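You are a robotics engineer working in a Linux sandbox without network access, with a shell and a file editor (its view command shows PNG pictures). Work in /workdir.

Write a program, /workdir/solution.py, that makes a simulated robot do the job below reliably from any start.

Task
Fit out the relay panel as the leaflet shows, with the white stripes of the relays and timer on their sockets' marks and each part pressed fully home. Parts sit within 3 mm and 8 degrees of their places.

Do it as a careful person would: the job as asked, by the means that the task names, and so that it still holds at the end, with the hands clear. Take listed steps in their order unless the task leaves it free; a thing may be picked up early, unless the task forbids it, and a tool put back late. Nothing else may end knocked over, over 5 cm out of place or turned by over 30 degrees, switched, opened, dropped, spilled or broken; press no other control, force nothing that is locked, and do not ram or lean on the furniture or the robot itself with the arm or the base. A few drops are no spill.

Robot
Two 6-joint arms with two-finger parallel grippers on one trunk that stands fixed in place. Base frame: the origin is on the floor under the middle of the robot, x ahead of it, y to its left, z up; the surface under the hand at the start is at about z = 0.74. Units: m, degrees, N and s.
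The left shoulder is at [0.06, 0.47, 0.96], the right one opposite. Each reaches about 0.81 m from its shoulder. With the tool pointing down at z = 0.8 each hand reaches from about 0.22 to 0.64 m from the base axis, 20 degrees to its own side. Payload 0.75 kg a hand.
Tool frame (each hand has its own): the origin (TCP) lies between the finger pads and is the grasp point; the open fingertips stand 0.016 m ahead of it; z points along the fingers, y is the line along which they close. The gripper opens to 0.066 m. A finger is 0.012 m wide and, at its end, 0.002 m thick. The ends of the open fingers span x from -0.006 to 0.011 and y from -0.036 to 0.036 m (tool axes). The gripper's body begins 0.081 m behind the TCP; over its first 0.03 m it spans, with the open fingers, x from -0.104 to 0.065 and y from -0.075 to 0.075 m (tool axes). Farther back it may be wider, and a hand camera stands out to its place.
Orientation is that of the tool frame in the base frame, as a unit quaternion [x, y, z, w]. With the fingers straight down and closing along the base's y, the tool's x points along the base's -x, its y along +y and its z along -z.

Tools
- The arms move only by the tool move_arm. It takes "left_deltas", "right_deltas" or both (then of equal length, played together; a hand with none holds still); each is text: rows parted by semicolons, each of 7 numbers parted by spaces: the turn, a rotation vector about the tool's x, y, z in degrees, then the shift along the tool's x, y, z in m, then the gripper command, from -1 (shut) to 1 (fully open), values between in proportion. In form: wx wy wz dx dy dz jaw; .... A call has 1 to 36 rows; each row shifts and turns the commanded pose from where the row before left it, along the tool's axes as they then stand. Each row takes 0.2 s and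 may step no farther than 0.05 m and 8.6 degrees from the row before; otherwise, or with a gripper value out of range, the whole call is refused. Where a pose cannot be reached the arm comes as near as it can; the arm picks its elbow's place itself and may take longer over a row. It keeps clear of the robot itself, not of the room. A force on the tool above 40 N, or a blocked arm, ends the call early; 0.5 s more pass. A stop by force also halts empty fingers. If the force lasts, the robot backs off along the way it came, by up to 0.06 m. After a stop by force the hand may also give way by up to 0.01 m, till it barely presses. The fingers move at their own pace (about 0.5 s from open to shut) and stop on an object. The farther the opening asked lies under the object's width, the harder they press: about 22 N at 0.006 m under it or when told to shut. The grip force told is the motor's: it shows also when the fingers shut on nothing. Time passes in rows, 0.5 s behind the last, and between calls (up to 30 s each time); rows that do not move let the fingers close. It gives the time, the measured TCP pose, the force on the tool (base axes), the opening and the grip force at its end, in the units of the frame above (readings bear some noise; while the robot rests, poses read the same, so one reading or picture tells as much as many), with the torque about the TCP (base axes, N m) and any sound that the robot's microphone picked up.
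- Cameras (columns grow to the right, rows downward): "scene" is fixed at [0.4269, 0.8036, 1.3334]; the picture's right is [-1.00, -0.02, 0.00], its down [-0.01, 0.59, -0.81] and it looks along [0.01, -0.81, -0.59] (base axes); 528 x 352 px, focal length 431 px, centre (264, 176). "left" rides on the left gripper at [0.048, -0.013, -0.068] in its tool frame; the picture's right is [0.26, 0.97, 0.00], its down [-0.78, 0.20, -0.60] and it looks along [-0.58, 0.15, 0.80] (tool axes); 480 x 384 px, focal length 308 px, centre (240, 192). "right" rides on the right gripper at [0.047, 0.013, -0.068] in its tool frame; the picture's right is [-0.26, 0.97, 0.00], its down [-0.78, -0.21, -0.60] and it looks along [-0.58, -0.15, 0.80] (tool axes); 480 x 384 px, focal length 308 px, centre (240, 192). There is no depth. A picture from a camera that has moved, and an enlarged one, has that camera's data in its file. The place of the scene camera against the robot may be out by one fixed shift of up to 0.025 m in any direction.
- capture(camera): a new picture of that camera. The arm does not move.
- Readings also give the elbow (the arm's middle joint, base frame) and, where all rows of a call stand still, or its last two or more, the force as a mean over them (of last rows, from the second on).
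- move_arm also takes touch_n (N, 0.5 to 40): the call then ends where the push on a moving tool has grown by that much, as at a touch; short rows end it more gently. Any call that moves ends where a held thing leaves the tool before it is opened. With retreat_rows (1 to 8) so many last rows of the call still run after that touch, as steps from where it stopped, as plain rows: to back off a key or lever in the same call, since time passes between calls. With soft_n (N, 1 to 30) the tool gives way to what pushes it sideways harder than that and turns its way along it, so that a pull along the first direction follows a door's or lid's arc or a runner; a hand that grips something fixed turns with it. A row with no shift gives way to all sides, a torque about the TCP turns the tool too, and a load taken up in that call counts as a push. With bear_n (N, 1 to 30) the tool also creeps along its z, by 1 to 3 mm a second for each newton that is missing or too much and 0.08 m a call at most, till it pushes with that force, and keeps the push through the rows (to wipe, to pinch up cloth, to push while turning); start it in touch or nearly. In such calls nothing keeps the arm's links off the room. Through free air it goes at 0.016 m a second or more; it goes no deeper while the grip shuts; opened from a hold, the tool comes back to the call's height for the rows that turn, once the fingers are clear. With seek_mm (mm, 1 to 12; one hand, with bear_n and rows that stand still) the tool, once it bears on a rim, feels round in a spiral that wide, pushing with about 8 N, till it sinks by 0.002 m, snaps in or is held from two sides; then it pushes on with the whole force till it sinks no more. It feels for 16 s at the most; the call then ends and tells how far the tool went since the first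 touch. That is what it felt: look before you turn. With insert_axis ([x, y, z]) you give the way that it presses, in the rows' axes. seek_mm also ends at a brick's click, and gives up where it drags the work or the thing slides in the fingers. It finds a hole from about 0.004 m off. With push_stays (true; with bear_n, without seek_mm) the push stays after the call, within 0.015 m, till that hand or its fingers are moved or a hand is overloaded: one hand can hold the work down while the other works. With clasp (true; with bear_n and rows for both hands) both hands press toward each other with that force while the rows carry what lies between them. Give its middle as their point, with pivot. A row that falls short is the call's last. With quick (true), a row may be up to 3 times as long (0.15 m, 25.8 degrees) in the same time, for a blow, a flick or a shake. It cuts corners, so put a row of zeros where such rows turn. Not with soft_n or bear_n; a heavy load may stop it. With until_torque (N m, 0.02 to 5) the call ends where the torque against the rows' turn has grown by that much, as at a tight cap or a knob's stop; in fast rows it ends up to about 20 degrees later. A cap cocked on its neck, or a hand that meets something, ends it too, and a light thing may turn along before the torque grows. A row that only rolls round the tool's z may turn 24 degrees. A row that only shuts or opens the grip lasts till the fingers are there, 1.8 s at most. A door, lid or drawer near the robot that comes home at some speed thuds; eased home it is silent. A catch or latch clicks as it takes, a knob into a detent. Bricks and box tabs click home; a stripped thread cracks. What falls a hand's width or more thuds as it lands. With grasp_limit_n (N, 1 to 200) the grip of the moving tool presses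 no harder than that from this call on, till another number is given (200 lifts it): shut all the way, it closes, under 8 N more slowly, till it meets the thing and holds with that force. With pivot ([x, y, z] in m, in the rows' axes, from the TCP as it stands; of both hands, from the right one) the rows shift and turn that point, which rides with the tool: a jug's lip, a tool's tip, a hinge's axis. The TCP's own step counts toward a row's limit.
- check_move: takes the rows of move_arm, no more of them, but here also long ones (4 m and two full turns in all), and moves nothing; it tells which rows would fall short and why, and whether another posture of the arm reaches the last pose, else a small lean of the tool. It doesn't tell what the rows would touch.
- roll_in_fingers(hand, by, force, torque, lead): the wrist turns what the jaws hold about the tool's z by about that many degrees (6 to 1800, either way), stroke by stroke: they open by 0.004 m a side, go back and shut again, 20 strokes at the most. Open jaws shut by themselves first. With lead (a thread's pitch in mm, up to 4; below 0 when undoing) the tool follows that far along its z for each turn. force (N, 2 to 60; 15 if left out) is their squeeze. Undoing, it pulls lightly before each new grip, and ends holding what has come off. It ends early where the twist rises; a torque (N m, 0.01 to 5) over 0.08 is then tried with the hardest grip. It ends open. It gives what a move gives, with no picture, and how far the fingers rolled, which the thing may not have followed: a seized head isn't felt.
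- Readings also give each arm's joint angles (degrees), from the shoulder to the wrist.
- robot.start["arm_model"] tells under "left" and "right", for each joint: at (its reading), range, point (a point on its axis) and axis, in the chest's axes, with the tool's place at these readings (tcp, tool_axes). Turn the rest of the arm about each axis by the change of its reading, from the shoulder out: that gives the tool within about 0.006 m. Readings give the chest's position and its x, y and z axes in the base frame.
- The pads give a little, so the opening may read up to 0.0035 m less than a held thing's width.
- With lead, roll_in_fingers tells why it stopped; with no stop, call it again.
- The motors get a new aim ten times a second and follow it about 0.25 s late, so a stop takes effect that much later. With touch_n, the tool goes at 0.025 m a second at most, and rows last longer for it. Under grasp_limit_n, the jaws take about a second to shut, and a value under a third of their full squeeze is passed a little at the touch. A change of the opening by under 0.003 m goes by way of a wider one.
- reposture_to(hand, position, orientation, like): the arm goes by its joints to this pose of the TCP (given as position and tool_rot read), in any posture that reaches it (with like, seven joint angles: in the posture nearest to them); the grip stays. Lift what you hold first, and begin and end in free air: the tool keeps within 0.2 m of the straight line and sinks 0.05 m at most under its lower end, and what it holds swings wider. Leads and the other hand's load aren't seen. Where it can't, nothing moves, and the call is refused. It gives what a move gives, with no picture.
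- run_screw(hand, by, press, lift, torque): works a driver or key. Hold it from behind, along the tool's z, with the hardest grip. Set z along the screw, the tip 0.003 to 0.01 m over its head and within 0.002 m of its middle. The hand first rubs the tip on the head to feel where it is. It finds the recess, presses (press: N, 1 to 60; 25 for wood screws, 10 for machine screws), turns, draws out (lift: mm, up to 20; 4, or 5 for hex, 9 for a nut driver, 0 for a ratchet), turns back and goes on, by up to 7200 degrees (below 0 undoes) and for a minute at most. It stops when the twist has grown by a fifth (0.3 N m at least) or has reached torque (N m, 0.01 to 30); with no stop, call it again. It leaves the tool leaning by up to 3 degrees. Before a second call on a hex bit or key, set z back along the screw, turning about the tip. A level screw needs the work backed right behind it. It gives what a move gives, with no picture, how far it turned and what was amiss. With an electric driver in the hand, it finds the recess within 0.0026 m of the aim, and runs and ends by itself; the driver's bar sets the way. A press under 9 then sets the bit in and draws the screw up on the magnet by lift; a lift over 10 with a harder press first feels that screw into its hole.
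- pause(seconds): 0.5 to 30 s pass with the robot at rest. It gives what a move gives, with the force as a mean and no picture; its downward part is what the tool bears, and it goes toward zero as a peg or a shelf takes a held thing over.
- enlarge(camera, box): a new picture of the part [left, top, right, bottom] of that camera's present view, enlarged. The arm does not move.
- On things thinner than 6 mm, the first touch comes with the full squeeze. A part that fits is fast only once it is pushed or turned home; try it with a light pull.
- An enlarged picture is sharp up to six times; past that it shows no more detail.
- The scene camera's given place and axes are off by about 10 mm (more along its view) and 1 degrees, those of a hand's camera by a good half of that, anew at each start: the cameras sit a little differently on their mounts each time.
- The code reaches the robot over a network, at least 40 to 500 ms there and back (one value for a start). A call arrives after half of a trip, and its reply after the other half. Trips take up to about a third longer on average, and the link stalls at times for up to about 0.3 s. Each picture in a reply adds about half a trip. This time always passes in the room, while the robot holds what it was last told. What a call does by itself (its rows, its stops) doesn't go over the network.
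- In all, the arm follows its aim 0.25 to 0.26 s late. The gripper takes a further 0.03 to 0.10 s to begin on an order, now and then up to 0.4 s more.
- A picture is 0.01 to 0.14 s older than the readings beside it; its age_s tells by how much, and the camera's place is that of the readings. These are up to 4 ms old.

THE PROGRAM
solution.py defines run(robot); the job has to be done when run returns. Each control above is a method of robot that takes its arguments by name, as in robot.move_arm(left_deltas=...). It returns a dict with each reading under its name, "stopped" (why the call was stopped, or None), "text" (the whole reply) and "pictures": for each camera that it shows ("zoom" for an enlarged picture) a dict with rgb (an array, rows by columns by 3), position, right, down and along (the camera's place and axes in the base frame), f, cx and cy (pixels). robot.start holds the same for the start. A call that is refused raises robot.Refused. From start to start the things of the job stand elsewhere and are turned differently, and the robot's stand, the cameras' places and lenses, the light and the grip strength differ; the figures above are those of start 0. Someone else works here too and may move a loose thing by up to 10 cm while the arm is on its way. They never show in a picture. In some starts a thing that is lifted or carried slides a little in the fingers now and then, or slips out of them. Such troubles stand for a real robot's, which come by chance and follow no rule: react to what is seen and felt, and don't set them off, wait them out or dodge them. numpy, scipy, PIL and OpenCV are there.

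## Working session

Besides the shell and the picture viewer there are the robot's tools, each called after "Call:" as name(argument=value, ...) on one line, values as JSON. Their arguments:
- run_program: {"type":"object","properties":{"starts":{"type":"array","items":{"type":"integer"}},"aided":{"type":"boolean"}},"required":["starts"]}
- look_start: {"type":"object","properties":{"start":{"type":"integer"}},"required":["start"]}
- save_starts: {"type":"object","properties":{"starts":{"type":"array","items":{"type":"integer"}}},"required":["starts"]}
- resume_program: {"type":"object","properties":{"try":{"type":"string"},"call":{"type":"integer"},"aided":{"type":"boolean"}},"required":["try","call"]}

Start 0 reads:
time: 0.0
left_position: [0.4394, 0.2988, 0.9951]
left_tool_rot: [0.001, 1.0, 0.003, -0.007]
left_wrist_force: [-0.2, -0.3, 0.7]
left_ft_torque: [-0.01, 0.01, 0.0]
left_opening: 0.066
left_grasp_force: 0.0
left_joint angles: [24.3, 12.4, 0.0, 86.3, 0.0, 82.2, 24.1]
left_elbow: [0.172, 0.42, 1.24]
right_position: [0.3482, -0.0541, 0.9997]
right_tool_rot: [-0.003, 1.0, -0.006, -0.005]
right_wrist_force: [0.3, 0.2, 0.6]
right_ft_torque: [0.01, 0.04, -0.01]
right_opening: 0.066
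right_grasp_force: 0.1
right_joint angles: [55.2, 32.0, 0.0, 54.8, 0.1, 94.1, 54.9]
right_elbow: [0.18, -0.298, 1.183]
chest position: [-0.0001, 0.0001, 0.96]
chest axes: [[1.0, 0.0, 0.0], [0.0, 1.0, 0.0], [0.0, 0.0, 1.0]]
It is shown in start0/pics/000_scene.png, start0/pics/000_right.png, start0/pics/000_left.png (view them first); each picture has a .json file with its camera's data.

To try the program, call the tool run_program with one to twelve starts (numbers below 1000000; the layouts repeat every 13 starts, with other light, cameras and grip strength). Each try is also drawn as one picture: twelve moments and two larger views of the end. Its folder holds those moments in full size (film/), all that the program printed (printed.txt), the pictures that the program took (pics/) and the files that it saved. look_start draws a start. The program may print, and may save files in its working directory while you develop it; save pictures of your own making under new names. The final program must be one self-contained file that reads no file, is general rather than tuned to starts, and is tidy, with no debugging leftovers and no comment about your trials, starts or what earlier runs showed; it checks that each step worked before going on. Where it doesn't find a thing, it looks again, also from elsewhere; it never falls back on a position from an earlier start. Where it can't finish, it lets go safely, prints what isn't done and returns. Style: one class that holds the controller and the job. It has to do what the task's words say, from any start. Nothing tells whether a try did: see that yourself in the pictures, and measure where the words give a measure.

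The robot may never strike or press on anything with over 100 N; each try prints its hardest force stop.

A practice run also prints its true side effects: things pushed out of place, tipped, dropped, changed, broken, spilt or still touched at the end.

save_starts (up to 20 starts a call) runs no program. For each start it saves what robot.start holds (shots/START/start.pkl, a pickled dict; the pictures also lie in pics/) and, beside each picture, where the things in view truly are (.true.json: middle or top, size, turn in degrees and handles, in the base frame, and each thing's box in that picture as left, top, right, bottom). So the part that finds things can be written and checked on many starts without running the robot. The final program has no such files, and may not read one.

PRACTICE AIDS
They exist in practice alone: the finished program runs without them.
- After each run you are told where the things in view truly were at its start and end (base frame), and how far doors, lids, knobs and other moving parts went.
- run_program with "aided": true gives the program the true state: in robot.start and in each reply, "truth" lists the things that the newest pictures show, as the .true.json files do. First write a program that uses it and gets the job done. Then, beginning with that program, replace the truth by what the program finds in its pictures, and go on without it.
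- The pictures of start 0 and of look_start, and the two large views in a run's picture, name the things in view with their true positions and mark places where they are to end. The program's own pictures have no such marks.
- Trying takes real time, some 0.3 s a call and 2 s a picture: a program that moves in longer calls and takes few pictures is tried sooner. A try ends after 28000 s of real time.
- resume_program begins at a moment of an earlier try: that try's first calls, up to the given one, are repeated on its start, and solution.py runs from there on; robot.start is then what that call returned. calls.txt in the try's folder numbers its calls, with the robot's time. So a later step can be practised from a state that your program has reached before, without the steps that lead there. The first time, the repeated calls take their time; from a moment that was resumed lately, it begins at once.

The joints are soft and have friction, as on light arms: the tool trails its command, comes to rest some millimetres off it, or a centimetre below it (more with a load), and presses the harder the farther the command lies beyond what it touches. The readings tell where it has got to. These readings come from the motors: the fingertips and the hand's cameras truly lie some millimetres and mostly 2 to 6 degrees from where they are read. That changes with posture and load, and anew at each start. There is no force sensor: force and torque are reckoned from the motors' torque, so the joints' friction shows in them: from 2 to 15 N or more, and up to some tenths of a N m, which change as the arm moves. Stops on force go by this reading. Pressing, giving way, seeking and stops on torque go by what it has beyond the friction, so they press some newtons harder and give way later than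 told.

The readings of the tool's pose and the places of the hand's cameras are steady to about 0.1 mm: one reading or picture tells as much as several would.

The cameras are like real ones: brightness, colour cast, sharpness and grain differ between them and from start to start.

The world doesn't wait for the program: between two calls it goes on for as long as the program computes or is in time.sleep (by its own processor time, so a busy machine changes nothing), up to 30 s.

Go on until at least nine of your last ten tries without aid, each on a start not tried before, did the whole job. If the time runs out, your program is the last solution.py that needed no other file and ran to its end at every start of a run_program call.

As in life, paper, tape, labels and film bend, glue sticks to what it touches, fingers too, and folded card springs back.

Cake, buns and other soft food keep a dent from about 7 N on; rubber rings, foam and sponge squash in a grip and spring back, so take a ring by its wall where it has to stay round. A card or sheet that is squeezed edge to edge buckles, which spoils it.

```bash
cd /workdir; ls -laR . | head -50; cat start0/pics/*.json; nproc; free -g; python3 -V
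```

```text
.:
total 16
drwxr-xr-x  4 agent agent 4096 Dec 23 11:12 .
drwxr-xr-x 22 root  root  4096 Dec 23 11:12 ..
drwxr-xr-x  2 agent agent 4096 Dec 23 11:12 pics
drwxr-xr-x  3 agent agent 4096 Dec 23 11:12 start0

./pics:
total 8
drwxr-xr-x 2 agent agent 4096 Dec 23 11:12 .
drwxr-xr-x 4 agent agent 4096 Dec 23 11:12 ..

./start0:
total 12
drwxr-xr-x 3 agent agent 4096 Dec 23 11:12 .
drwxr-xr-x 4 agent agent 4096 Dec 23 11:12 ..
drwxr-xr-x 2 agent agent 4096 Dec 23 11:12 pics

./start0/pics:
total 824
drwxr-xr-x 2 agent agent   4096 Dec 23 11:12 .
drwxr-xr-x 3 agent agent   4096 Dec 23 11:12 ..
-rw-r--r-- 1 agent agent    196 Jan  1  1970 000_left.json
-rw-r--r-- 1 agent agent 240413 Jan  1  1970 000_left.png
-rw-r--r-- 1 agent agent    199 Jan  1  1970 000_right.json
-rw-r--r-- 1 agent agent 282595 Jan  1  1970 000_right.png
-rw-r--r-- 1 agent agent    199 Jan  1  1970 000_scene.json
-rw-r--r-- 1 agent agent 295495 Jan  1  1970 000_scene.png
{"position": [0.3927, 0.2858, 1.0628], "right": [-0.253, 0.9674, 0.0097], "down": [0.7834, 0.199, 0.5888], "along": [0.5677, 0.1565, -0.8083], "f": 308.5, "cx": 240.0, "cy": 192.0, "age_s": 0.104}{"position": [0.3022, -0.0407, 1.0671], "right": [0.2512, 0.9678, -0.0143], "down": [0.7824, -0.1943, 0.5917], "along": [0.5698, -0.1598, -0.806], "f": 308.5, "cx": 240.0, "cy": 192.0, "age_s": 0.09}{"position": [0.4269, 0.8036, 1.3334], "right": [-0.9998, -0.0177, 0.0], "down": [-0.0104, 0.5857, -0.8105], "along": [0.0144, -0.8103, -0.5858], "f": 430.9, "cx": 264.0, "cy": 176.0, "age_s": 0.087}2
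               total        used        free      shared  buff/cache   available
Mem:               3           0           3           0           0           3
Swap:              0           0           0
Python 3.13.15
```

View /workdir/start0/pics/000_scene.png

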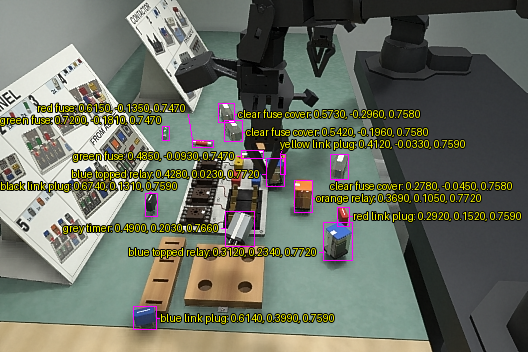

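View /workdir/start0/pics/000_right.png

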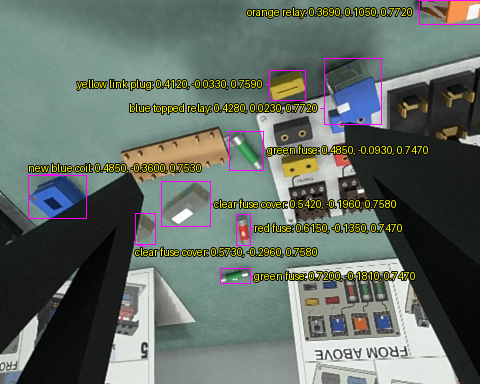

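View /workdir/start0/pics/000_left.png

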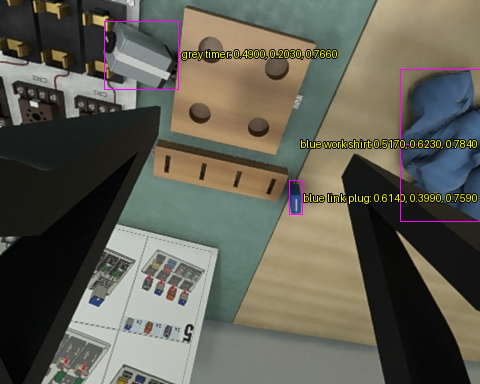

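Call:
save_starts(starts=[0,1,2,3,4,5,6,7,8,9,10,11,12])

```text
shots/0: start.pkl, pics/000_scene.true.json, pics/000_right.true.json, pics/000_left.true.json
shots/1: start.pkl, pics/000_scene.true.json, pics/000_right.true.json, pics/000_left.true.json
shots/2: start.pkl, pics/000_scene.true.json, pics/000_right.true.json, pics/000_left.true.json
shots/3: start.pkl, pics/000_scene.true.json, pics/000_right.true.json, pics/000_left.true.json
shots/4: start.pkl, pics/000_scene.true.json, pics/000_right.true.json, pics/000_left.true.json
shots/5: start.pkl, pics/000_scene.true.json, pics/000_right.true.json, pics/000_left.true.json
shots/6: start.pkl, pics/000_scene.true.json, pics/000_right.true.json, pics/000_left.true.json
shots/7: start.pkl, pics/000_scene.true.json, pics/000_right.true.json, pics/000_left.true.json
shots/8: start.pkl, pics/000_scene.true.json, pics/000_right.true.json, pics/000_left.true.json
shots/9: start.pkl, pics/000_scene.true.json, pics/000_right.true.json, pics/000_left.true.json
shots/10: start.pkl, pics/000_scene.true.json, pics/000_right.true.json, pics/000_left.true.json
shots/11: start.pkl, pics/000_scene.true.json, pics/000_right.true.json, pics/000_left.true.json
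shots/12: start.pkl, pics/000_scene.true.json, pics/000_right.true.json, pics/000_left.true.json
```

Call:
look_start(start=1)

```text
time: 0.0
left_position: [0.3353, 0.109, 0.9952]
left_tool_rot: [0.002, 1.0, 0.006, -0.005]
left_wrist_force: [0.0, 0.6, 0.5]
left_ft_torque: [-0.03, -0.03, -0.01]
left_opening: 0.066
left_grasp_force: 0.0
left_joint angles: [52.6, 20.0, 0.0, 75.1, 0.1, 85.8, 52.4]
left_elbow: [0.1558, 0.3441, 1.2221]
right_position: [0.3728, -0.187, 1.0025]
right_tool_rot: [-0.001, 1.0, -0.006, -0.005]
right_wrist_force: [0.2, 0.2, 0.1]
right_ft_torque: [0.03, 0.0, -0.1]
right_opening: 0.066
right_grasp_force: 0.0
right_joint angles: [42.2, 13.4, 0.0, 83.5, 0.0, 84.1, 42.0]
right_elbow: [0.1539, -0.3841, 1.238]
chest position: [-0.0, -0.0001, 0.9601]
chest axes: [[1.0, 0.0, 0.0], [0.0, 1.0, 0.0], [0.0, 0.0, 1.0]]
pictures: runs/002_start1/pics/000_scene.png, runs/002_start1/pics/000_right.png, runs/002_start1/pics/000_left.png
```

```bash
cd /workdir; ls shots/0 shots/0/pics; cat shots/0/pics/000_scene.true.json; echo; python3 -c "
import pickle
d=pickle.load(open('shots/0/start.pkl','rb'))
for k,v in d.items():
    if k=='pictures':
        for c,p in v.items(): print(c,{a:(b if a!='rgb' else b.shape) for a,b in p.items()})
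    else: print(k,repr(v))
"; pip list 2>/dev/null
```

```text
shots/0:
pics
start.pkl

shots/0/pics:
000_left.json
000_left.png
000_left.true.json
000_right.json
000_right.png
000_right.true.json
000_scene.json
000_scene.png
000_scene.true.json
{"time_s": 0.0, "things": [{"name": "blue topped relay", "centre": [0.428, 0.023, 0.772], "size": [0.033, 0.033, 0.065], "yaw": 10.0, "tilt": 0, "foot_top_z": [0.74, 0.805], "box": [266, 158, 284, 186]}, {"name": "orange relay", "centre": [0.369, 0.105, 0.772], "size": [0.033, 0.033, 0.065], "yaw": 87.0, "tilt": 0, "foot_top_z": [0.74, 0.805], "box": [294, 180, 312, 212]}, {"name": "blue topped relay", "centre": [0.312, 0.234, 0.772], "size": [0.033, 0.033, 0.065], "yaw": 125.0, "tilt": 0, "foot_top_z": [0.74, 0.805], "box": [323, 222, 352, 260]}, {"name": "grey timer", "centre": [0.49, 0.203, 0.766], "size": [0.033, 0.033, 0.069], "yaw": 158.0, "tilt": 59, "foot_top_z": [0.733, 0.798], "box": [225, 211, 254, 246]}, {"name": "green fuse", "centre": [0.485, -0.093, 0.747], "size": [0.014, 0.051, 0.014], "yaw": -71.0, "tilt": 169, "foot_top_z": [0.739, 0.755], "box": [241, 150, 263, 158]}, {"name": "green fuse", "centre": [0.72, -0.181, 0.747], "size": [0.014, 0.051, 0.014], "yaw": -171.0, "tilt": 0, "foot_top_z": [0.74, 0.754], "box": [162, 126, 169, 140]}, {"name": "red fuse", "centre": [0.615, -0.135, 0.747], "size": [0.014, 0.051, 0.014], "yaw": 81.0, "tilt": 0, "foot_top_z": [0.74, 0.754], "box": [192, 140, 213, 147]}, {"name": "clear fuse cover", "centre": [0.542, -0.196, 0.758], "size": [0.028, 0.064, 0.036], "yaw": 25.0, "tilt": 0, "foot_top_z": [0.74, 0.775], "box": [224, 120, 242, 141]}, {"name": "clear fuse cover", "centre": [0.573, -0.296, 0.758], "size": [0.028, 0.064, 0.036], "yaw": -160.0, "tilt": 0, "foot_top_z": [0.74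, 0.775], "box": [218, 103, 234, 122]}, {"name": "clear fuse cover", "centre": [0.278, -0.045, 0.758], "size": [0.028, 0.064, 0.036], "yaw": -16.0, "tilt": 0, "foot_top_z": [0.74, 0.775], "box": [330, 154, 348, 179]}, {"name": "red link plug", "centre": [0.292, 0.152, 0.759], "size": [0.031, 0.013, 0.039], "yaw": 100.0, "tilt": 0, "foot_top_z": [0.74, 0.779], "box": [337, 207, 349, 226]}, {"name": "yellow link plug", "centre": [0.412, -0.033, 0.759], "size": [0.031, 0.013, 0.039], "yaw": 93.0, "tilt": 0, "foot_top_z": [0.74, 0.779], "box": [280, 154, 285, 174]}, {"name": "blue link plug", "centre": [0.614, 0.399, 0.759], "size": [0.031, 0.013, 0.039], "yaw": -160.0, "tilt": 0, "foot_top_z": [0.74, 0.779], "box": [133, 306, 156, 329]}, {"name": "black link plug", "centre": [0.674, 0.131, 0.759], "size": [0.031, 0.013, 0.039], "yaw": -94.0, "tilt": 0, "foot_top_z": [0.74, 0.779], "box": [145, 193, 157, 216]}, {"name": "blue work shirt", "centre": [0.517, 0.623, 0.784], "corners": [[0.427, 0.694, 0.743], [0.452, 0.475, 0.747], [0.602, 0.522, 0.742], [0.58, 0.698, 0.801]], "top_z": 0.884, "own_corners": [[0.423, 0.615, 0.744], [0.527, 0.642, 0.742], [0.436, 0.494, 0.752], [0.448, 0.682, 0.741]], "lies_open": 0.12, "neck": [0.627, 0.591, 0.744]}, {"name": "new blue coil", "centre": [0.485, -0.36, 0.753], "size": [0.05, 0.044, 0.026], "yaw": -82.0, "tilt": 0, "foot_top_z": [0.74, 0.766]}]}
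stopped None
text 'time: 0.0\nleft_position: [0.4394, 0.2988, 0.9951]\nleft_tool_rot: [0.001, 1.0, 0.003, -0.007]\nleft_wrist_force: [-0.2, -0.3, 0.7]\nleft_ft_torque: [-0.01, 0.01, 0.0]\nleft_opening: 0.066\nleft_grasp_force: 0.0\nleft_joint angles: [24.3, 12.4, 0.0, 86.3, 0.0, 82.2, 24.1]\nleft_elbow: [0.172, 0.42, 1.24]\nright_position: [0.3482, -0.0541, 0.9997]\nright_tool_rot: [-0.003, 1.0, -0.006, -0.005]\nright_wrist_force: [0.3, 0.2, 0.6]\nright_ft_torque: [0.01, 0.04, -0.01]\nright_opening: 0.066\nright_grasp_force: 0.1\nright_joint angles: [55.2, 32.0, 0.0, 54.8, 0.1, 94.1, 54.9]\nright_elbow: [0.18, -0.298, 1.183]\nchest position: [-0.0001, 0.0001, 0.96]\nchest axes: [[1.0, 0.0, 0.0], [0.0, 1.0, 0.0], [0.0, 0.0, 1.0]]'
time 0.0
left_position [0.4394, 0.2988, 0.9951]
left_tool_rot [0.001, 1.0, 0.003, -0.007]
left_wrist_force [-0.2, -0.3, 0.7]
left_ft_torque [-0.01, 0.01, 0.0]
left_opening 0.066
left_grasp_force 0.0
left_joint angles [24.3, 12.4, 0.0, 86.3, 0.0, 82.2, 24.1]
left_elbow [0.172, 0.42, 1.24]
right_position [0.3482, -0.0541, 0.9997]
right_tool_rot [-0.003, 1.0, -0.006, -0.005]
right_wrist_force [0.3, 0.2, 0.6]
right_ft_torque [0.01, 0.04, -0.01]
right_opening 0.066
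right_grasp_force 0.1
right_joint angles [55.2, 32.0, 0.0, 54.8, 0.1, 94.1, 54.9]
right_elbow [0.18, -0.298, 1.183]
chest position [-0.0001, 0.0001, 0.96]
chest axes [[1.0, 0.0, 0.0], [0.0, 1.0, 0.0], [0.0, 0.0, 1.0]]
scene {'position': array([0.4269, 0.8036, 1.3334]), 'right': array([-0.9998, -0.0177,  0.    ]), 'down': array([-0.0104,  0.5857, -0.8105]), 'along': array([ 0.0144, -0.8103, -0.5858]), 'f': 430.9, 'cx': 264.0, 'cy': 176.0, 'age_s': 0.087, 'rgb': (352, 528, 3)}
right {'position': array([ 0.3022, -0.0407,  1.0671]), 'right': array([ 0.2512,  0.9678, -0.0143]), 'down': array([ 0.7824, -0.1943,  0.5917]), 'along': array([ 0.5698, -0.1598, -0.806 ]), 'f': 308.5, 'cx': 240.0, 'cy': 192.0, 'age_s': 0.09, 'rgb': (384, 480, 3)}
left {'position': array([0.3927, 0.2858, 1.0628]), 'right': array([-0.253 ,  0.9674,  0.0097]), 'down': array([0.7834, 0.199 , 0.5888]), 'along': array([ 0.5677,  0.1565, -0.8083]), 'f': 308.5, 'cx': 240.0, 'cy': 192.0, 'age_s': 0.104, 'rgb': (384, 480, 3)}
arm_model {'left': {'at': [24.28, 12.43, 0.0, 86.28, -0.04, 82.2, 24.09], 'range': [[-175.0, 175.0], [-104.0, 70.0], [0.0, 0.0], [2.0, 178.0], [-175.0, 175.0], [-105.0, 126.0], [-175.0, 175.0]], 'point': [[0.06, 0.47, -0.0481], [0.06, 0.47, 0.0], [0.06, 0.47, 0.0], [0.1719, 0.4195, 0.2802], [0.3521, 0.3382, 0.2499], [0.4422, 0.2976, 0.2348], [0.4407, 0.2983, 0.13]], 'axis': [[0.0, 0.0, -1.0], [0.4112, 0.9115, 0.0], [0.0, 0.0, 0.0], [0.4112, 0.9115, 0.0], [-0.901, 0.4065, 0.1513], [0.4113, 0.9115, 0.0006], [0.0141, -0.007, 0.9999]], 'slides': [False, False, False, False, False, False, False], 'tcp': [0.4394, 0.299, 0.035], 'tool_axes': [[-0.9999, 0.0025, 0.0133], [0.0026, 1.0, 0.007], [-0.0133, 0.007, -0.9999]]}, 'right': {'at': [55.22, 32.05, 0.0, 54.77, 0.14, 94.13, 54.88], 'range': [[-175.0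, 175.0], [-104.0, 70.0], [0.0, 0.0], [2.0, 178.0], [-175.0, 175.0], [-105.0, 126.0], [-175.0, 175.0]], 'point': [[0.06, -0.47, -0.048], [0.06, -0.47, 0.0], [0.06, -0.47, 0.0], [0.1796, -0.2978, 0.2227], [0.2935, -0.1338, 0.2338], [0.3505, -0.0518, 0.2393], [0.3493, -0.0531, 0.1346]], 'axis': [[0.0, 0.0, 1.0], [-0.8213, 0.5704, 0.0], [0.0, 0.0, 0.0], [-0.8213, 0.5704, 0.0], [0.5696, 0.8201, 0.0555], [-0.8214, 0.5703, 0.0025], [-0.0116, -0.0122, -0.9999]], 'slides': [False, False, False, False, False, False, False], 'tcp': [0.3482, -0.0542, 0.0396], 'tool_axes': [[-0.9999, -0.0051, 0.0108], [-0.0053, 0.9999, -0.0122], [-0.0108, -0.0122, -0.9999]]}}
```

View /workdir/runs/002_start1/pics/000_scene.png

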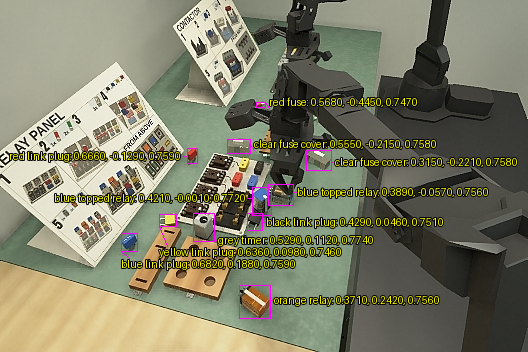

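```bash
cd /workdir; mkdir -p dev view; cat > dev/surv.py <<'E'
import json,pickle,sys
import numpy as np
from PIL import Image
for s in range(13):
    seen={}
    for c in ['scene','left','right']:
        for t in json.load(open(f'shots/{s}/pics/000_{c}.true.json'))['things']:
            seen[(t['name'],tuple(t.get('centre',t.get('top',[]))))]=t
    d=pickle.load(open(f'shots/{s}/start.pkl','rb'))
    print('== start',s,d['pictures']['scene']['position'],d['pictures']['scene']['f'],d['pictures']['left']['f'],d['left_position'],d['right_position'])
    for k,t in sorted(seen.items()):
        print('  ',t['name'],t.get('centre'),t.get('size') if 'relay' not in t['name'] and 'fuse' not in t['name'] and 'plug' not in t['name'] else '', t.get('yaw'),t.get('tilt'),t.get('foot_top_z'))
E
python3 dev/surv.py
python3 - <<'E'
from PIL import Image
for g in range(4):
    im=Image.new('RGB',(528*2*3//2*1,352*2*3//2))
    for i in range(4):
        s=g*4+i
        if s>12: break
        im.paste(Image.open(f'/workdir/shots/{s}/pics/000_scene.png').resize((792,528),Image.LANCZOS),((i%2)*792,(i//2)*528))
    im.save(f'/workdir/view/sc{g}.png')
E
```

```text
== start 0 [0.4269 0.8036 1.3334] 430.9 308.5 [0.4394, 0.2988, 0.9951] [0.3482, -0.0541, 0.9997]
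   black link plug [0.674, 0.131, 0.759]  -94.0 0 [0.74, 0.779]
   blue link plug [0.614, 0.399, 0.759]  -160.0 0 [0.74, 0.779]
   blue topped relay [0.312, 0.234, 0.772]  125.0 0 [0.74, 0.805]
   blue topped relay [0.428, 0.023, 0.772]  10.0 0 [0.74, 0.805]
   blue work shirt [0.517, 0.623, 0.784] None None None None
   clear fuse cover [0.278, -0.045, 0.758]  -16.0 0 [0.74, 0.775]
   clear fuse cover [0.542, -0.196, 0.758]  25.0 0 [0.74, 0.775]
   clear fuse cover [0.573, -0.296, 0.758]  -160.0 0 [0.74, 0.775]
   green fuse [0.485, -0.093, 0.747]  -71.0 169 [0.739, 0.755]
   green fuse [0.72, -0.181, 0.747]  -171.0 0 [0.74, 0.754]
   grey timer [0.49, 0.203, 0.766] [0.033, 0.033, 0.069] 158.0 59 [0.733, 0.798]
   new blue coil [0.485, -0.36, 0.753] [0.05, 0.044, 0.026] -82.0 0 [0.74, 0.766]
   orange relay [0.369, 0.105, 0.772]  87.0 0 [0.74, 0.805]
   red fuse [0.615, -0.135, 0.747]  81.0 0 [0.74, 0.754]
   red link plug [0.292, 0.152, 0.759]  100.0 0 [0.74, 0.779]
   yellow link plug [0.412, -0.033, 0.759]  93.0 0 [0.74, 0.779]
== start 1 [0.2581 0.5692 1.4787] 366.0 308.5 [0.3353, 0.109, 0.9952] [0.3728, -0.187, 1.0025]
   black link plug [0.429, 0.046, 0.751]  179.0 90 [0.74, 0.762]
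   blue link plug [0.682, 0.188, 0.759]  68.0 0 [0.74, 0.779]
   blue topped relay [0.389, -0.057, 0.756]  -107.0 90 [0.74, 0.773]
   blue topped relay [0.421, -0.001, 0.772]  -119.0 0 [0.74, 0.805]
   clear fuse cover [0.315, -0.221, 0.758]  65.0 0 [0.74, 0.775]
   clear fuse cover [0.555, -0.215, 0.758]  99.0 0 [0.74, 0.775]
   clear fuse cover [0.616, -0.342, 0.758]  -151.0 0 [0.74, 0.775]
   green fuse [0.375, -0.405, 0.747]  -42.0 0 [0.74, 0.754]
   green fuse [0.448, -0.204, 0.747]  103.0 101 [0.739, 0.755]
   grey timer [0.529, 0.112, 0.774] [0.033, 0.033, 0.069] 81.0 0 [0.74, 0.809]
   orange relay [0.371, 0.242, 0.756]  68.0 90 [0.74, 0.773]
   red fuse [0.568, -0.445, 0.747]  127.0 0 [0.74, 0.754]
   red link plug [0.666, -0.129, 0.759]  76.0 0 [0.74, 0.779]
   yellow link plug [0.636, 0.098, 0.746]  119.0 90 [0.74, 0.753]
== start 2 [-0.0367 -0.4983  1.8855] 483.6 308.5 [0.3601, 0.3048, 1.0601] [0.3515, -0.0204, 0.9597]
   black link plug [0.609, 0.295, 0.759]  -1.0 0 [0.74, 0.779]
   blue link plug [0.478, 0.316, 0.759]  -114.0 0 [0.74, 0.779]
   blue topped relay [0.698, 0.194, 0.772]  -180.0 0 [0.74, 0.805]
   blue topped relay [0.717, 0.364, 0.772]  73.0 0 [0.74, 0.805]
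   clear fuse cover [0.328, 0.094, 0.758]  93.0 0 [0.74, 0.775]
   clear fuse cover [0.377, -0.15, 0.758]  111.0 0 [0.74, 0.775]
   clear fuse cover [0.658, 0.066, 0.758]  -11.0 0 [0.74, 0.775]
   green fuse [0.491, -0.079, 0.755]  92.0 11 [0.747, 0.763]
   green fuse [0.658, -0.086, 0.747]  166.0 0 [0.74, 0.754]
   grey arc cover [0.5, -0.42, 0.83] [0.112, 0.054, 0.024] -90.0 0 [0.818, 0.842]
   grey timer [0.351, 0.212, 0.774] [0.033, 0.033, 0.069] 149.0 0 [0.74, 0.809]
   new blue coil [0.485, -0.26, 0.753] [0.05, 0.044, 0.026] -82.0 0 [0.74, 0.766]
   orange relay [0.637, 0.227, 0.772]  25.0 0 [0.74, 0.805]
   red fuse [0.604, -0.207, 0.747]  167.0 0 [0.74, 0.754]
   red link plug [0.359, 0.354, 0.759]  137.0 0 [0.74, 0.779]
   yellow link plug [0.412, 0.28, 0.759]  -50.0 0 [0.74, 0.779]
== start 3 [-0.1035  0.5967  1.9138] 483.6 308.5 [0.3497, 0.2282, 1.0216] [0.342, -0.0867, 1.0338]
   black link plug [0.3, 0.162, 0.759]  163.0 0 [0.74, 0.779]
   blue link plug [0.692, 0.398, 0.759]  175.0 0 [0.74, 0.779]
   blue topped relay [0.296, 0.331, 0.756]  136.0 90 [0.74, 0.773]
   blue topped relay [0.397, 0.281, 0.756]  57.0 90 [0.74, 0.773]
   clear fuse cover [0.296, -0.13, 0.758]  164.0 0 [0.74, 0.775]
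   clear fuse cover [0.407, -0.3, 0.758]  10.0 0 [0.74, 0.775]
   clear fuse cover [0.543, -0.098, 0.758]  -87.0 0 [0.74, 0.775]
   green fuse [0.354, 0.038, 0.747]  82.0 0 [0.74, 0.754]
   green fuse [0.387, 0.117, 0.747]  51.0 0 [0.74, 0.754]
   grey timer [0.475, 0.213, 0.768] [0.033, 0.033, 0.069] 90.0 69 [0.74, 0.796]
   new blue coil [0.485, -0.36, 0.753] [0.05, 0.044, 0.026] -82.0 0 [0.74, 0.766]
   orange relay [0.679, 0.34, 0.772]  41.0 0 [0.74, 0.805]
   red fuse [0.377, -0.042, 0.747]  172.0 0 [0.74, 0.754]
   red link plug [0.541, 0.206, 0.759]  118.0 0 [0.74, 0.779]
   yellow link plug [0.66, 0.125, 0.759]  -67.0 0 [0.74, 0.779]
== start 4 [ 0.1435 -0.9216  1.675 ] 483.6 308.5 [0.3978, 0.2122, 1.0177] [0.2811, -0.0655, 1.0815]
   black link plug [0.66, 0.308, 0.746]  -35.0 90 [0.74, 0.753]
   blue link plug [0.659, 0.174, 0.759]  -141.0 0 [0.74, 0.779]
   blue topped relay [0.387, 0.117, 0.756]  -85.0 90 [0.74, 0.773]
   blue topped relay [0.633, -0.003, 0.772]  -141.0 0 [0.74, 0.805]
   clear fuse cover [0.307, -0.199, 0.758]  -36.0 0 [0.74, 0.775]
   clear fuse cover [0.338, 0.004, 0.758]  -18.0 0 [0.74, 0.775]
   clear fuse cover [0.412, -0.296, 0.758]  -145.0 0 [0.74, 0.775]
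   green fuse [0.556, -0.106, 0.747]  62.0 151 [0.737, 0.757]
   green fuse [0.569, -0.213, 0.747]  149.0 0 [0.74, 0.754]
   grey timer [0.348, 0.241, 0.774] [0.033, 0.033, 0.069] -122.0 0 [0.74, 0.809]
   orange relay [0.32, 0.307, 0.772]  23.0 0 [0.74, 0.805]
   red fuse [0.309, -0.12, 0.747]  -169.0 0 [0.74, 0.754]
   red link plug [0.417, 0.376, 0.759]  128.0 0 [0.74, 0.779]
   yellow link plug [0.714, 0.347, 0.759]  -159.0 0 [0.74, 0.779]
== start 5 [ 0.1088 -0.7414  1.6418] 336.6 308.5 [0.3701, 0.1922, 0.9862] [0.345, -0.695, 1.055]
   black link plug [0.353, 0.222, 0.759]  50.0 0 [0.74, 0.779]
   blue link plug [0.446, 0.204, 0.759]  46.0 0 [0.74, 0.779]
   blue topped relay [0.322, 0.125, 0.772]  57.0 0 [0.74, 0.805]
   blue topped relay [0.397, 0.39, 0.772]  51.0 0 [0.74, 0.805]
   clear fuse cover [0.544, -0.256, 0.758]  167.0 0 [0.74, 0.775]
   clear fuse cover [0.562, -0.179, 0.758]  102.0 0 [0.74, 0.775]
   clear fuse cover [0.641, -0.079, 0.758]  178.0 0 [0.74, 0.775]
   green fuse [0.564, -0.107, 0.747]  65.0 0 [0.74, 0.754]
   green fuse [0.648, -0.148, 0.747]  -70.0 0 [0.74, 0.754]
   grey arc cover [0.5, -0.52, 0.83] [0.112, 0.054, 0.024] -90.0 0 [0.818, 0.842]
   grey timer [0.688, 0.125, 0.756] [0.033, 0.033, 0.069] 177.0 90 [0.74, 0.773]
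   orange relay [0.354, 0.022, 0.772]  92.0 0 [0.74, 0.805]
   red fuse [0.428, -0.045, 0.752]  104.0 19 [0.738, 0.766]
   red link plug [0.618, 0.214, 0.762]  0.0 6 [0.742, 0.782]
   yellow link plug [0.383, 0.144, 0.759]  27.0 0 [0.74, 0.779]
   yellow scrap tray [0.505, -0.73, 0.755] [0.13, 0.11, 0.03] -90.0 0 [0.74, 0.77]
== start 6 [0.1807 1.0968 1.5205] 483.6 308.5 [0.3699, 0.2636, 0.9933] [0.2796, -0.0698, 1.0462]
   black link plug [0.386, 0.246, 0.759]  60.0 0 [0.74, 0.779]
   blue link plug [0.336, 0.241, 0.759]  -22.0 0 [0.74, 0.779]
   blue topped relay [0.321, 0.126, 0.772]  102.0 0 [0.74, 0.805]
   blue topped relay [0.588, 0.105, 0.772]  58.0 0 [0.74, 0.805]
   clear fuse cover [0.288, -0.037, 0.758]  79.0 0 [0.74, 0.775]
   clear fuse cover [0.526, -0.168, 0.758]  23.0 0 [0.74, 0.775]
   clear fuse cover [0.61, -0.056, 0.758]  -160.0 0 [0.74, 0.775]
   green fuse [0.328, 0.019, 0.747]  2.0 118 [0.738, 0.757]
   green fuse [0.346, -0.219, 0.747]  62.0 0 [0.74, 0.754]
   grey timer [0.628, 0.178, 0.756] [0.033, 0.033, 0.069] 75.0 90 [0.74, 0.773]
   new blue coil [0.435, -0.31, 0.753] [0.05, 0.044, 0.026] -82.0 0 [0.74, 0.766]
   orange relay [0.661, 0.422, 0.772]  -33.0 0 [0.74, 0.805]
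   red fuse [0.451, 0.102, 0.755]  87.0 25 [0.746, 0.765]
   red link plug [0.757, 0.284, 0.759]  -22.0 0 [0.74, 0.779]
   yellow link plug [0.38, 0.146, 0.759]  158.0 0 [0.74, 0.779]
== start 7 [ 0.1586 -0.7863  1.3993] 423.7 308.5 [0.2771, 0.0811, 1.0619] [0.4223, -0.3069, 1.061]
   black link plug [0.492, 0.127, 0.759]  67.0 0 [0.74, 0.779]
   blue link plug [0.309, 0.071, 0.759]  -177.0 0 [0.74, 0.779]
   blue topped relay [0.63, 0.146, 0.772]  98.0 0 [0.74, 0.805]
   blue topped relay [0.632, 0.073, 0.772]  16.0 0 [0.74, 0.805]
   clear fuse cover [0.302, -0.468, 0.758]  80.0 0 [0.74, 0.775]
   clear fuse cover [0.53, -0.51, 0.758]  143.0 0 [0.74, 0.775]
   clear fuse cover [0.615, -0.354, 0.758]  -166.0 0 [0.74, 0.775]
   green fuse [0.353, -0.236, 0.747]  -3.0 0 [0.74, 0.754]
   green fuse [0.459, -0.538, 0.747]  13.0 0 [0.74, 0.754]
   grey timer [0.547, -0.06, 0.77] [0.033, 0.033, 0.069] -160.0 55 [0.733, 0.807]
   leaflet [0.791, -0.212, 0.873] [0.42, 0.193, 0.265] -98.0 0 [0.74, 1.005]
   new blue coil [0.435, -0.61, 0.753] [0.05, 0.044, 0.026] -82.0 0 [0.74, 0.766]
   orange relay [0.619, -0.057, 0.772]  84.0 0 [0.74, 0.805]
   red fuse [0.624, -0.114, 0.747]  53.0 0 [0.74, 0.754]
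   red link plug [0.347, -0.069, 0.759]  -86.0 0 [0.74, 0.779]
   yellow link plug [0.539, -0.372, 0.759]  -26.0 0 [0.74, 0.779]
== start 8 [0.1646 1.037  1.5868] 483.6 308.5 [0.3658, 0.201, 1.0108] [0.269, -0.1045, 1.0603]
   black link plug [0.485, 0.215, 0.759]  33.0 0 [0.74, 0.779]
   blue link plug [0.309, 0.333, 0.759]  -75.0 0 [0.74, 0.779]
   blue topped relay [0.582, 0.069, 0.772]  -20.0 0 [0.74, 0.805]
   blue topped relay [0.602, -0.068, 0.772]  153.0 0 [0.74, 0.805]
   clear fuse cover [0.326, -0.047, 0.758]  14.0 0 [0.74, 0.775]
   clear fuse cover [0.341, -0.259, 0.758]  6.0 0 [0.74, 0.775]
   clear fuse cover [0.637, -0.15, 0.758]  42.0 0 [0.74, 0.775]
   green fuse [0.369, 0.211, 0.747]  108.0 162 [0.738, 0.756]
   green fuse [0.526, -0.25, 0.747]  65.0 0 [0.74, 0.754]
   grey timer [0.33, 0.059, 0.774] [0.033, 0.033, 0.069] -161.0 0 [0.74, 0.809]
   leaflet [0.777, 0.15, 0.873] [0.42, 0.193, 0.265] -94.0 0 [0.74, 1.005]
   new blue coil [0.435, -0.36, 0.753] [0.05, 0.044, 0.026] -82.0 0 [0.74, 0.766]
   orange relay [0.612, 0.234, 0.772]  -34.0 0 [0.74, 0.805]
   red fuse [0.275, -0.17, 0.747]  -17.0 0 [0.74, 0.754]
   red link plug [0.621, 0.16, 0.759]  -109.0 0 [0.74, 0.779]
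   yellow link plug [0.396, 0.374, 0.759]  127.0 0 [0.74, 0.779]
== start 9 [0.2184 0.6184 1.3494] 444.2 308.5 [0.3458, 0.0669, 0.9606] [0.352, -0.2735, 0.9885]
   black link plug [0.665, -0.154, 0.759]  -8.0 0 [0.74, 0.779]
   blue link plug [0.514, 0.012, 0.749]  -22.0 74 [0.736, 0.762]
   blue topped relay [0.397, -0.061, 0.772]  -126.0 0 [0.74, 0.805]
   blue topped relay [0.517, 0.228, 0.756]  22.0 90 [0.74, 0.773]
   blue work shirt [0.517, 0.423, 0.784] None None None None
   clear fuse cover [0.391, -0.279, 0.758]  -45.0 0 [0.74, 0.775]
   clear fuse cover [0.546, -0.463, 0.758]  102.0 0 [0.74, 0.775]
   clear fuse cover [0.611, -0.329, 0.758]  -117.0 0 [0.74, 0.775]
   green fuse [0.386, -0.424, 0.747]  -137.0 0 [0.74, 0.754]
   green fuse [0.427, -0.147, 0.752]  125.0 12 [0.739, 0.764]
   grey timer [0.574, 0.023, 0.768] [0.033, 0.033, 0.069] 0.0 77 [0.737, 0.798]
   new blue coil [0.485, -0.56, 0.753] [0.05, 0.044, 0.026] -82.0 0 [0.74, 0.766]
   orange relay [0.346, 0.077, 0.772]  -147.0 0 [0.74, 0.805]
   red fuse [0.291, -0.246, 0.747]  97.0 0 [0.74, 0.754]
   red link plug [0.309, -0.133, 0.759]  -26.0 0 [0.74, 0.779]
   yellow link plug [0.349, -0.082, 0.759]  -101.0 0 [0.74, 0.779]
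== start 10 [0.0602 0.7896 1.6745] 483.6 308.5 [0.2789, 0.0755, 1.0665] [0.3563, -0.2167, 1.0385]
   black link plug [0.634, -0.039, 0.759]  -71.0 0 [0.74, 0.779]
   blue link plug [0.3, 0.169, 0.759]  -135.0 0 [0.74, 0.779]
   blue topped relay [0.411, 0.063, 0.772]  -178.0 0 [0.74, 0.805]
   blue topped relay [0.705, 0.198, 0.772]  76.0 0 [0.74, 0.805]
   clear fuse cover [0.357, -0.078, 0.758]  89.0 0 [0.74, 0.775]
   clear fuse cover [0.506, -0.325, 0.758]  -152.0 0 [0.74, 0.775]
   clear fuse cover [0.631, -0.271, 0.758]  173.0 0 [0.74, 0.775]
   green fuse [0.311, -0.441, 0.747]  139.0 0 [0.74, 0.754]
   green fuse [0.609, -0.378, 0.747]  -120.0 0 [0.74, 0.754]
   grey timer [0.316, 0.065, 0.774] [0.033, 0.033, 0.069] 133.0 0 [0.74, 0.809]
   new blue coil [0.435, -0.51, 0.753] [0.05, 0.044, 0.026] -82.0 0 [0.74, 0.766]
   orange relay [0.637, 0.074, 0.772]  -100.0 0 [0.74, 0.805]
   red fuse [0.359, -0.325, 0.747]  -9.0 0 [0.74, 0.754]
   red link plug [0.617, 0.135, 0.759]  -179.0 0 [0.74, 0.779]
   yellow link plug [0.587, -0.122, 0.759]  149.0 0 [0.74, 0.779]
== start 11 [0.2839 0.5236 1.6202] 361.0 308.5 [0.3098, 0.1698, 1.0653] [0.3298, -0.1248, 1.0271]
   black link plug [0.481, -0.007, 0.759]  -111.0 0 [0.74, 0.779]
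   blue link plug [0.722, 0.298, 0.759]  -64.0 0 [0.74, 0.779]
   blue topped relay [0.35, 0.154, 0.772]  -117.0 0 [0.74, 0.805]
   blue topped relay [0.476, 0.066, 0.772]  147.0 0 [0.74, 0.805]
   clear fuse cover [0.446, -0.26, 0.758]  11.0 0 [0.74, 0.775]
   clear fuse cover [0.454, -0.384, 0.758]  -91.0 0 [0.74, 0.775]
   clear fuse cover [0.637, -0.188, 0.758]  -86.0 0 [0.74, 0.775]
   green fuse [0.407, -0.166, 0.747]  35.0 0 [0.74, 0.754]
   green fuse [0.539, -0.129, 0.747]  88.0 79 [0.739, 0.755]
   grey timer [0.652, 0.376, 0.756] [0.033, 0.033, 0.069] -16.0 90 [0.74, 0.773]
   new blue coil [0.535, -0.41, 0.753] [0.05, 0.044, 0.026] -82.0 0 [0.74, 0.766]
   orange relay [0.544, 0.375, 0.756]  64.0 90 [0.74, 0.773]
   red fuse [0.587, -0.295, 0.747]  16.0 0 [0.74, 0.754]
   red link plug [0.436, 0.3, 0.759]  126.0 0 [0.74, 0.779]
   yellow link plug [0.654, -0.14, 0.759]  74.0 0 [0.74, 0.779]
== start 12 [ 0.2103 -0.7048  1.4381] 432.4 308.5 [0.3627, 0.2062, 1.004] [0.2738, -0.091, 1.0818]
   black link plug [0.312, 0.066, 0.759]  125.0 0 [0.74, 0.779]
   blue link plug [0.465, 0.15, 0.759]  -25.0 0 [0.74, 0.779]
   blue topped relay [0.363, 0.265, 0.772]  -129.0 0 [0.74, 0.805]
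   blue topped relay [0.469, 0.212, 0.777]  -90.0 0 [0.744, 0.809]
   clear fuse cover [0.331, -0.315, 0.758]  -88.0 0 [0.74, 0.775]
   clear fuse cover [0.407, 0.015, 0.758]  -134.0 0 [0.74, 0.775]
   clear fuse cover [0.645, -0.261, 0.758]  4.0 0 [0.74, 0.775]
   green fuse [0.583, -0.335, 0.747]  -177.0 0 [0.74, 0.754]
   green fuse [0.604, -0.155, 0.747]  -13.0 0 [0.74, 0.754]
   grey timer [0.631, 0.119, 0.774] [0.033, 0.033, 0.069] -74.0 0 [0.74, 0.809]
   orange relay [0.545, 0.375, 0.756]  -116.0 90 [0.74, 0.773]
   red fuse [0.397, -0.136, 0.747]  -13.0 0 [0.74, 0.754]
   red link plug [0.67, 0.293, 0.759]  -103.0 0 [0.74, 0.779]
   yellow link plug [0.652, -0.127, 0.759]  77.0 0 [0.74, 0.779]
```

View /workdir/view/sc0.png

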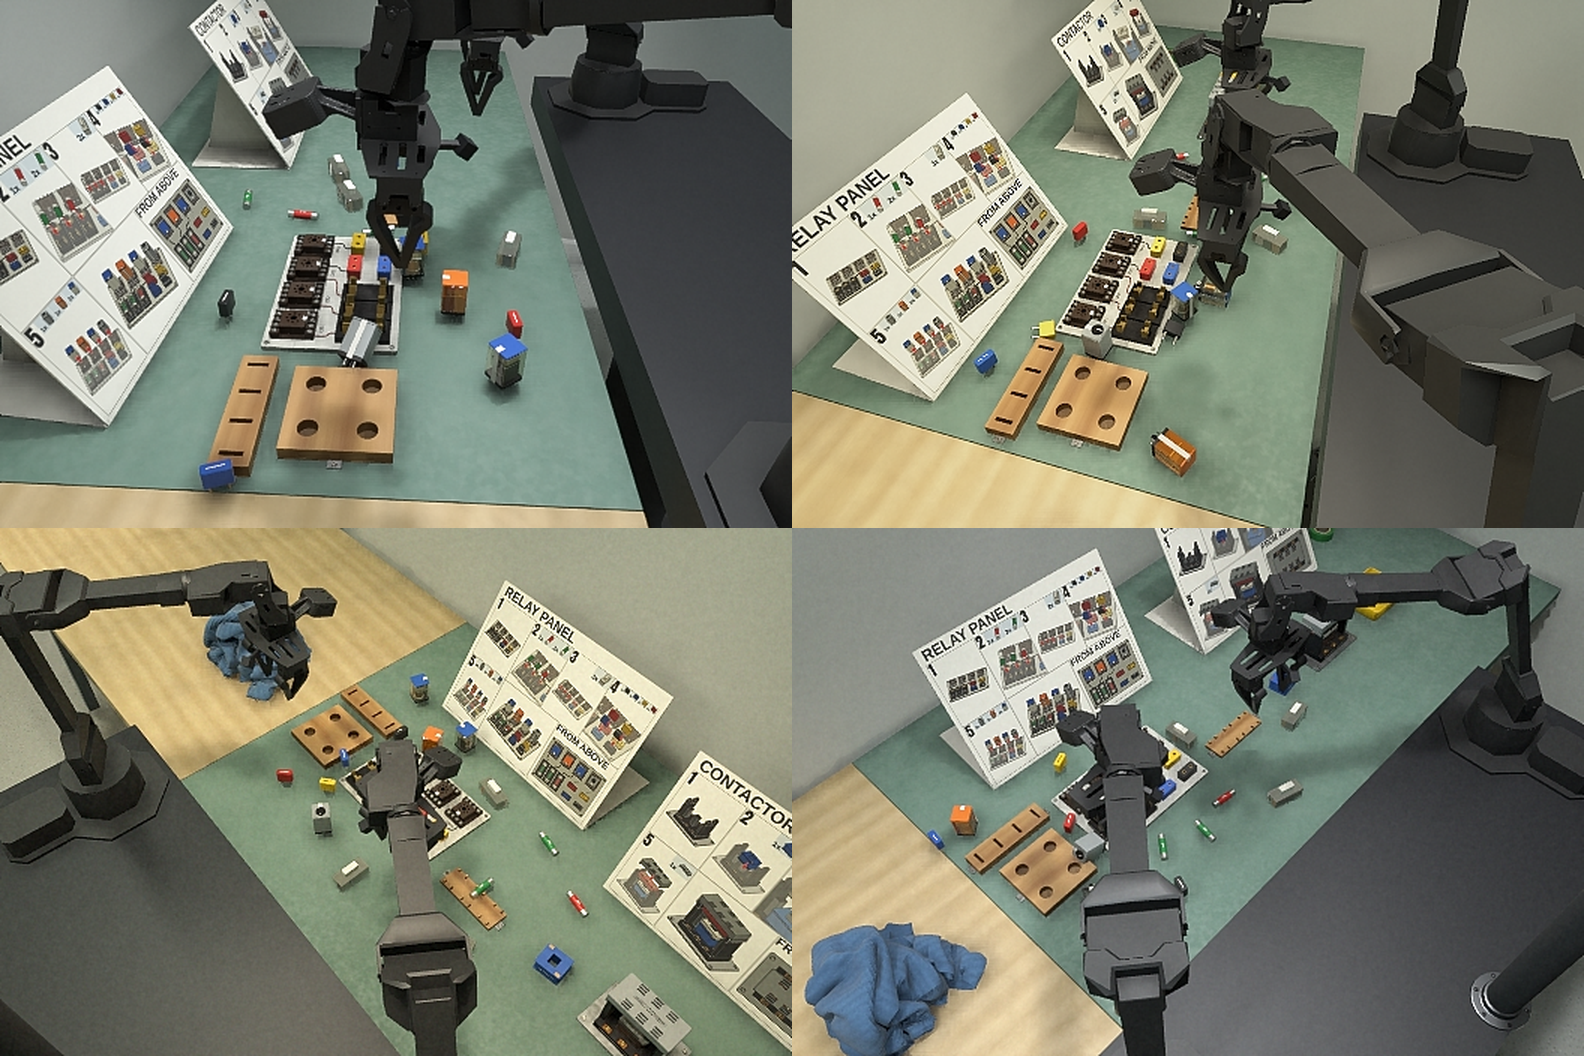

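```bash
cd /workdir; cat > solution.py <<'E'
def run(robot):
    for box in ([70,10,250,180],[75,60,165,120],[140,15,230,75],[100,110,190,170],[160,60,250,120],[115,45,205,105]):
        r=robot.enlarge(camera='scene',box=box)
        p=r['pictures']
        print({k:{a:(b if a!='rgb' else b.shape) for a,b in v.items()} for k,v in p.items()})
    print(r['text'])
    print(r.keys())
    print(robot.start.get('truth'))
    print([a for a in dir(robot)])
E
```

```text
(no output)
```

Call:
run_program(starts=[3], aided=true)

```text
start 3: the program ran to its end; ended at 2 s after 6 calls; force stops 0; side effects: none; picture: runs/003_start3/film.png
truly, at the start (base frame, m): blue topped relay middle [0.296, 0.331, 0.756], turned 136.0 degrees; orange relay middle [0.679, 0.34, 0.772], turned 41.0 degrees; blue topped relay middle [0.397, 0.281, 0.756], turned 57.0 degrees; grey timer middle [0.475, 0.213, 0.768], turned 90.0 degrees; green fuse middle [0.354, 0.038, 0.747], turned 82.0 degrees; green fuse middle [0.387, 0.117, 0.747], turned 51.0 degrees; red fuse middle [0.377, -0.042, 0.747], turned 172.0 degrees; clear fuse cover middle [0.543, -0.098, 0.758], turned -87.0 degrees; clear fuse cover middle [0.296, -0.13, 0.758], turned 164.0 degrees; clear fuse cover middle [0.407, -0.3, 0.758], turned 10.0 degrees; red link plug middle [0.541, 0.206, 0.759], turned 118.0 degrees; yellow link plug middle [0.66, 0.125, 0.759], turned -67.0 degrees; blue link plug middle [0.692, 0.398, 0.759], turned 175.0 degrees; black link plug middle [0.3, 0.162, 0.759], turned 163.0 degrees; new blue coil middle [0.485, -0.36, 0.753], turned -82.0 degrees
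truly, at the end (base frame, m): blue topped relay middle [0.296, 0.331, 0.756], turned 136.0 degrees; orange relay middle [0.679, 0.34, 0.772], turned 41.0 degrees; blue topped relay middle [0.397, 0.281, 0.756], turned 57.0 degrees; grey timer middle [0.475, 0.213, 0.768], turned 90.0 degrees; green fuse middle [0.354, 0.038, 0.747], turned 82.0 degrees; green fuse middle [0.387, 0.117, 0.747], turned 51.0 degrees; red fuse middle [0.377, -0.042, 0.747], turned 172.0 degrees; clear fuse cover middle [0.543, -0.098, 0.758], turned -87.0 degrees; clear fuse cover middle [0.296, -0.13, 0.758], turned 164.0 degrees; clear fuse cover middle [0.407, -0.3, 0.758], turned 10.0 degrees; red link plug middle [0.541, 0.206, 0.759], turned 118.0 degrees; yellow link plug middle [0.66, 0.125, 0.759], turned -67.0 degrees; blue link plug middle [0.692, 0.398, 0.759], turned 175.0 degrees; black link plug middle [0.3, 0.162, 0.759], turned 163.0 degrees; new blue coil middle [0.485, -0.36, 0.753], turned -82.0 degrees
 [0.74, 0.773]}, {'name': 'orange relay', 'centre': [0.679, 0.34, 0.772], 'size': [0.033, 0.033, 0.065], 'yaw': 41.0, 'tilt': 0, 'foot_top_z': [0.74, 0.805]}, {'name': 'blue topped relay', 'centre': [0.397, 0.281, 0.756], 'size': [0.033, 0.033, 0.065], 'yaw': 57.0, 'tilt': 90, 'foot_top_z': [0.74, 0.773]}, {'name': 'grey timer', 'centre': [0.475, 0.213, 0.768], 'size': [0.033, 0.033, 0.069], 'yaw': 90.0, 'tilt': 69, 'foot_top_z': [0.74, 0.796]}, {'name': 'green fuse', 'centre': [0.354, 0.038, 0.747], 'size': [0.014, 0.051, 0.014], 'yaw': 82.0, 'tilt': 0, 'foot_top_z': [0.74, 0.754]}, {'name': 'green fuse', 'centre': [0.387, 0.117, 0.747], 'size': [0.014, 0.051, 0.014], 'yaw': 51.0, 'tilt': 0, 'foot_top_z': [0.74, 0.754]}, {'name': 'red fuse', 'centre': [0.377, -0.042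, 0.747], 'size': [0.014, 0.051, 0.014], 'yaw': 172.0, 'tilt': 0, 'foot_top_z': [0.74, 0.754]}, {'name': 'clear fuse cover', 'centre': [0.543, -0.098, 0.758], 'size': [0.028, 0.064, 0.036], 'yaw': -87.0, 'tilt': 0, 'foot_top_z': [0.74, 0.775]}, {'name': 'clear fuse cover', 'centre': [0.296, -0.13, 0.758], 'size': [0.028, 0.064, 0.036], 'yaw': 164.0, 'tilt': 0, 'foot_top_z': [0.74, 0.775]}, {'name': 'clear fuse cover', 'centre': [0.407, -0.3, 0.758], 'size': [0.028, 0.064, 0.036], 'yaw': 10.0, 'tilt': 0, 'foot_top_z': [0.74, 0.775]}, {'name': 'red link plug', 'centre': [0.541, 0.206, 0.759], 'size': [0.031, 0.013, 0.039], 'yaw': 118.0, 'tilt': 0, 'foot_top_z': [0.74, 0.779]}, {'name': 'yellow link plug', 'centre': [0.66, 0.125, 0.759], 'size': [0.031, 0.013, 0.039], 'yaw': -67.0, 'tilt': 0, 'foot_top_z': [0.74, 0.779]}, {'name': 'blue link plug', 'centre': [0.692, 0.398, 0.759], 'size': [0.031, 0.013, 0.039], 'yaw': 175.0, 'tilt': 0, 'foot_top_z': [0.74, 0.779]}, {'name': 'black link plug', 'centre': [0.3, 0.162, 0.759], 'size': [0.031, 0.013, 0.039], 'yaw': 163.0, 'tilt': 0, 'foot_top_z': [0.74, 0.779]}, {'name': 'new blue coil', 'centre': [0.485, -0.36, 0.753], 'size': [0.05, 0.044, 0.026], 'yaw': -82.0, 'tilt': 0, 'foot_top_z': [0.74, 0.766]}]
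['Refused', '__class__', '__delattr__', '__dict__', '__dir__', '__doc__', '__eq__', '__firstlineno__', '__format__', '__ge__', '__getattr__', '__getattribute__', '__getstate__', '__gt__', '__hash__', '__init__', '__init_subclass__', '__le__', '__lt__', '__module__', '__ne__', '__new__', '__reduce__', '__reduce_ex__', '__repr__', '__setattr__', '__sizeof__', '__static_attributes__', '__str__', '__subclasshook__', '__weakref__', '_answer', '_n', 'start']
```

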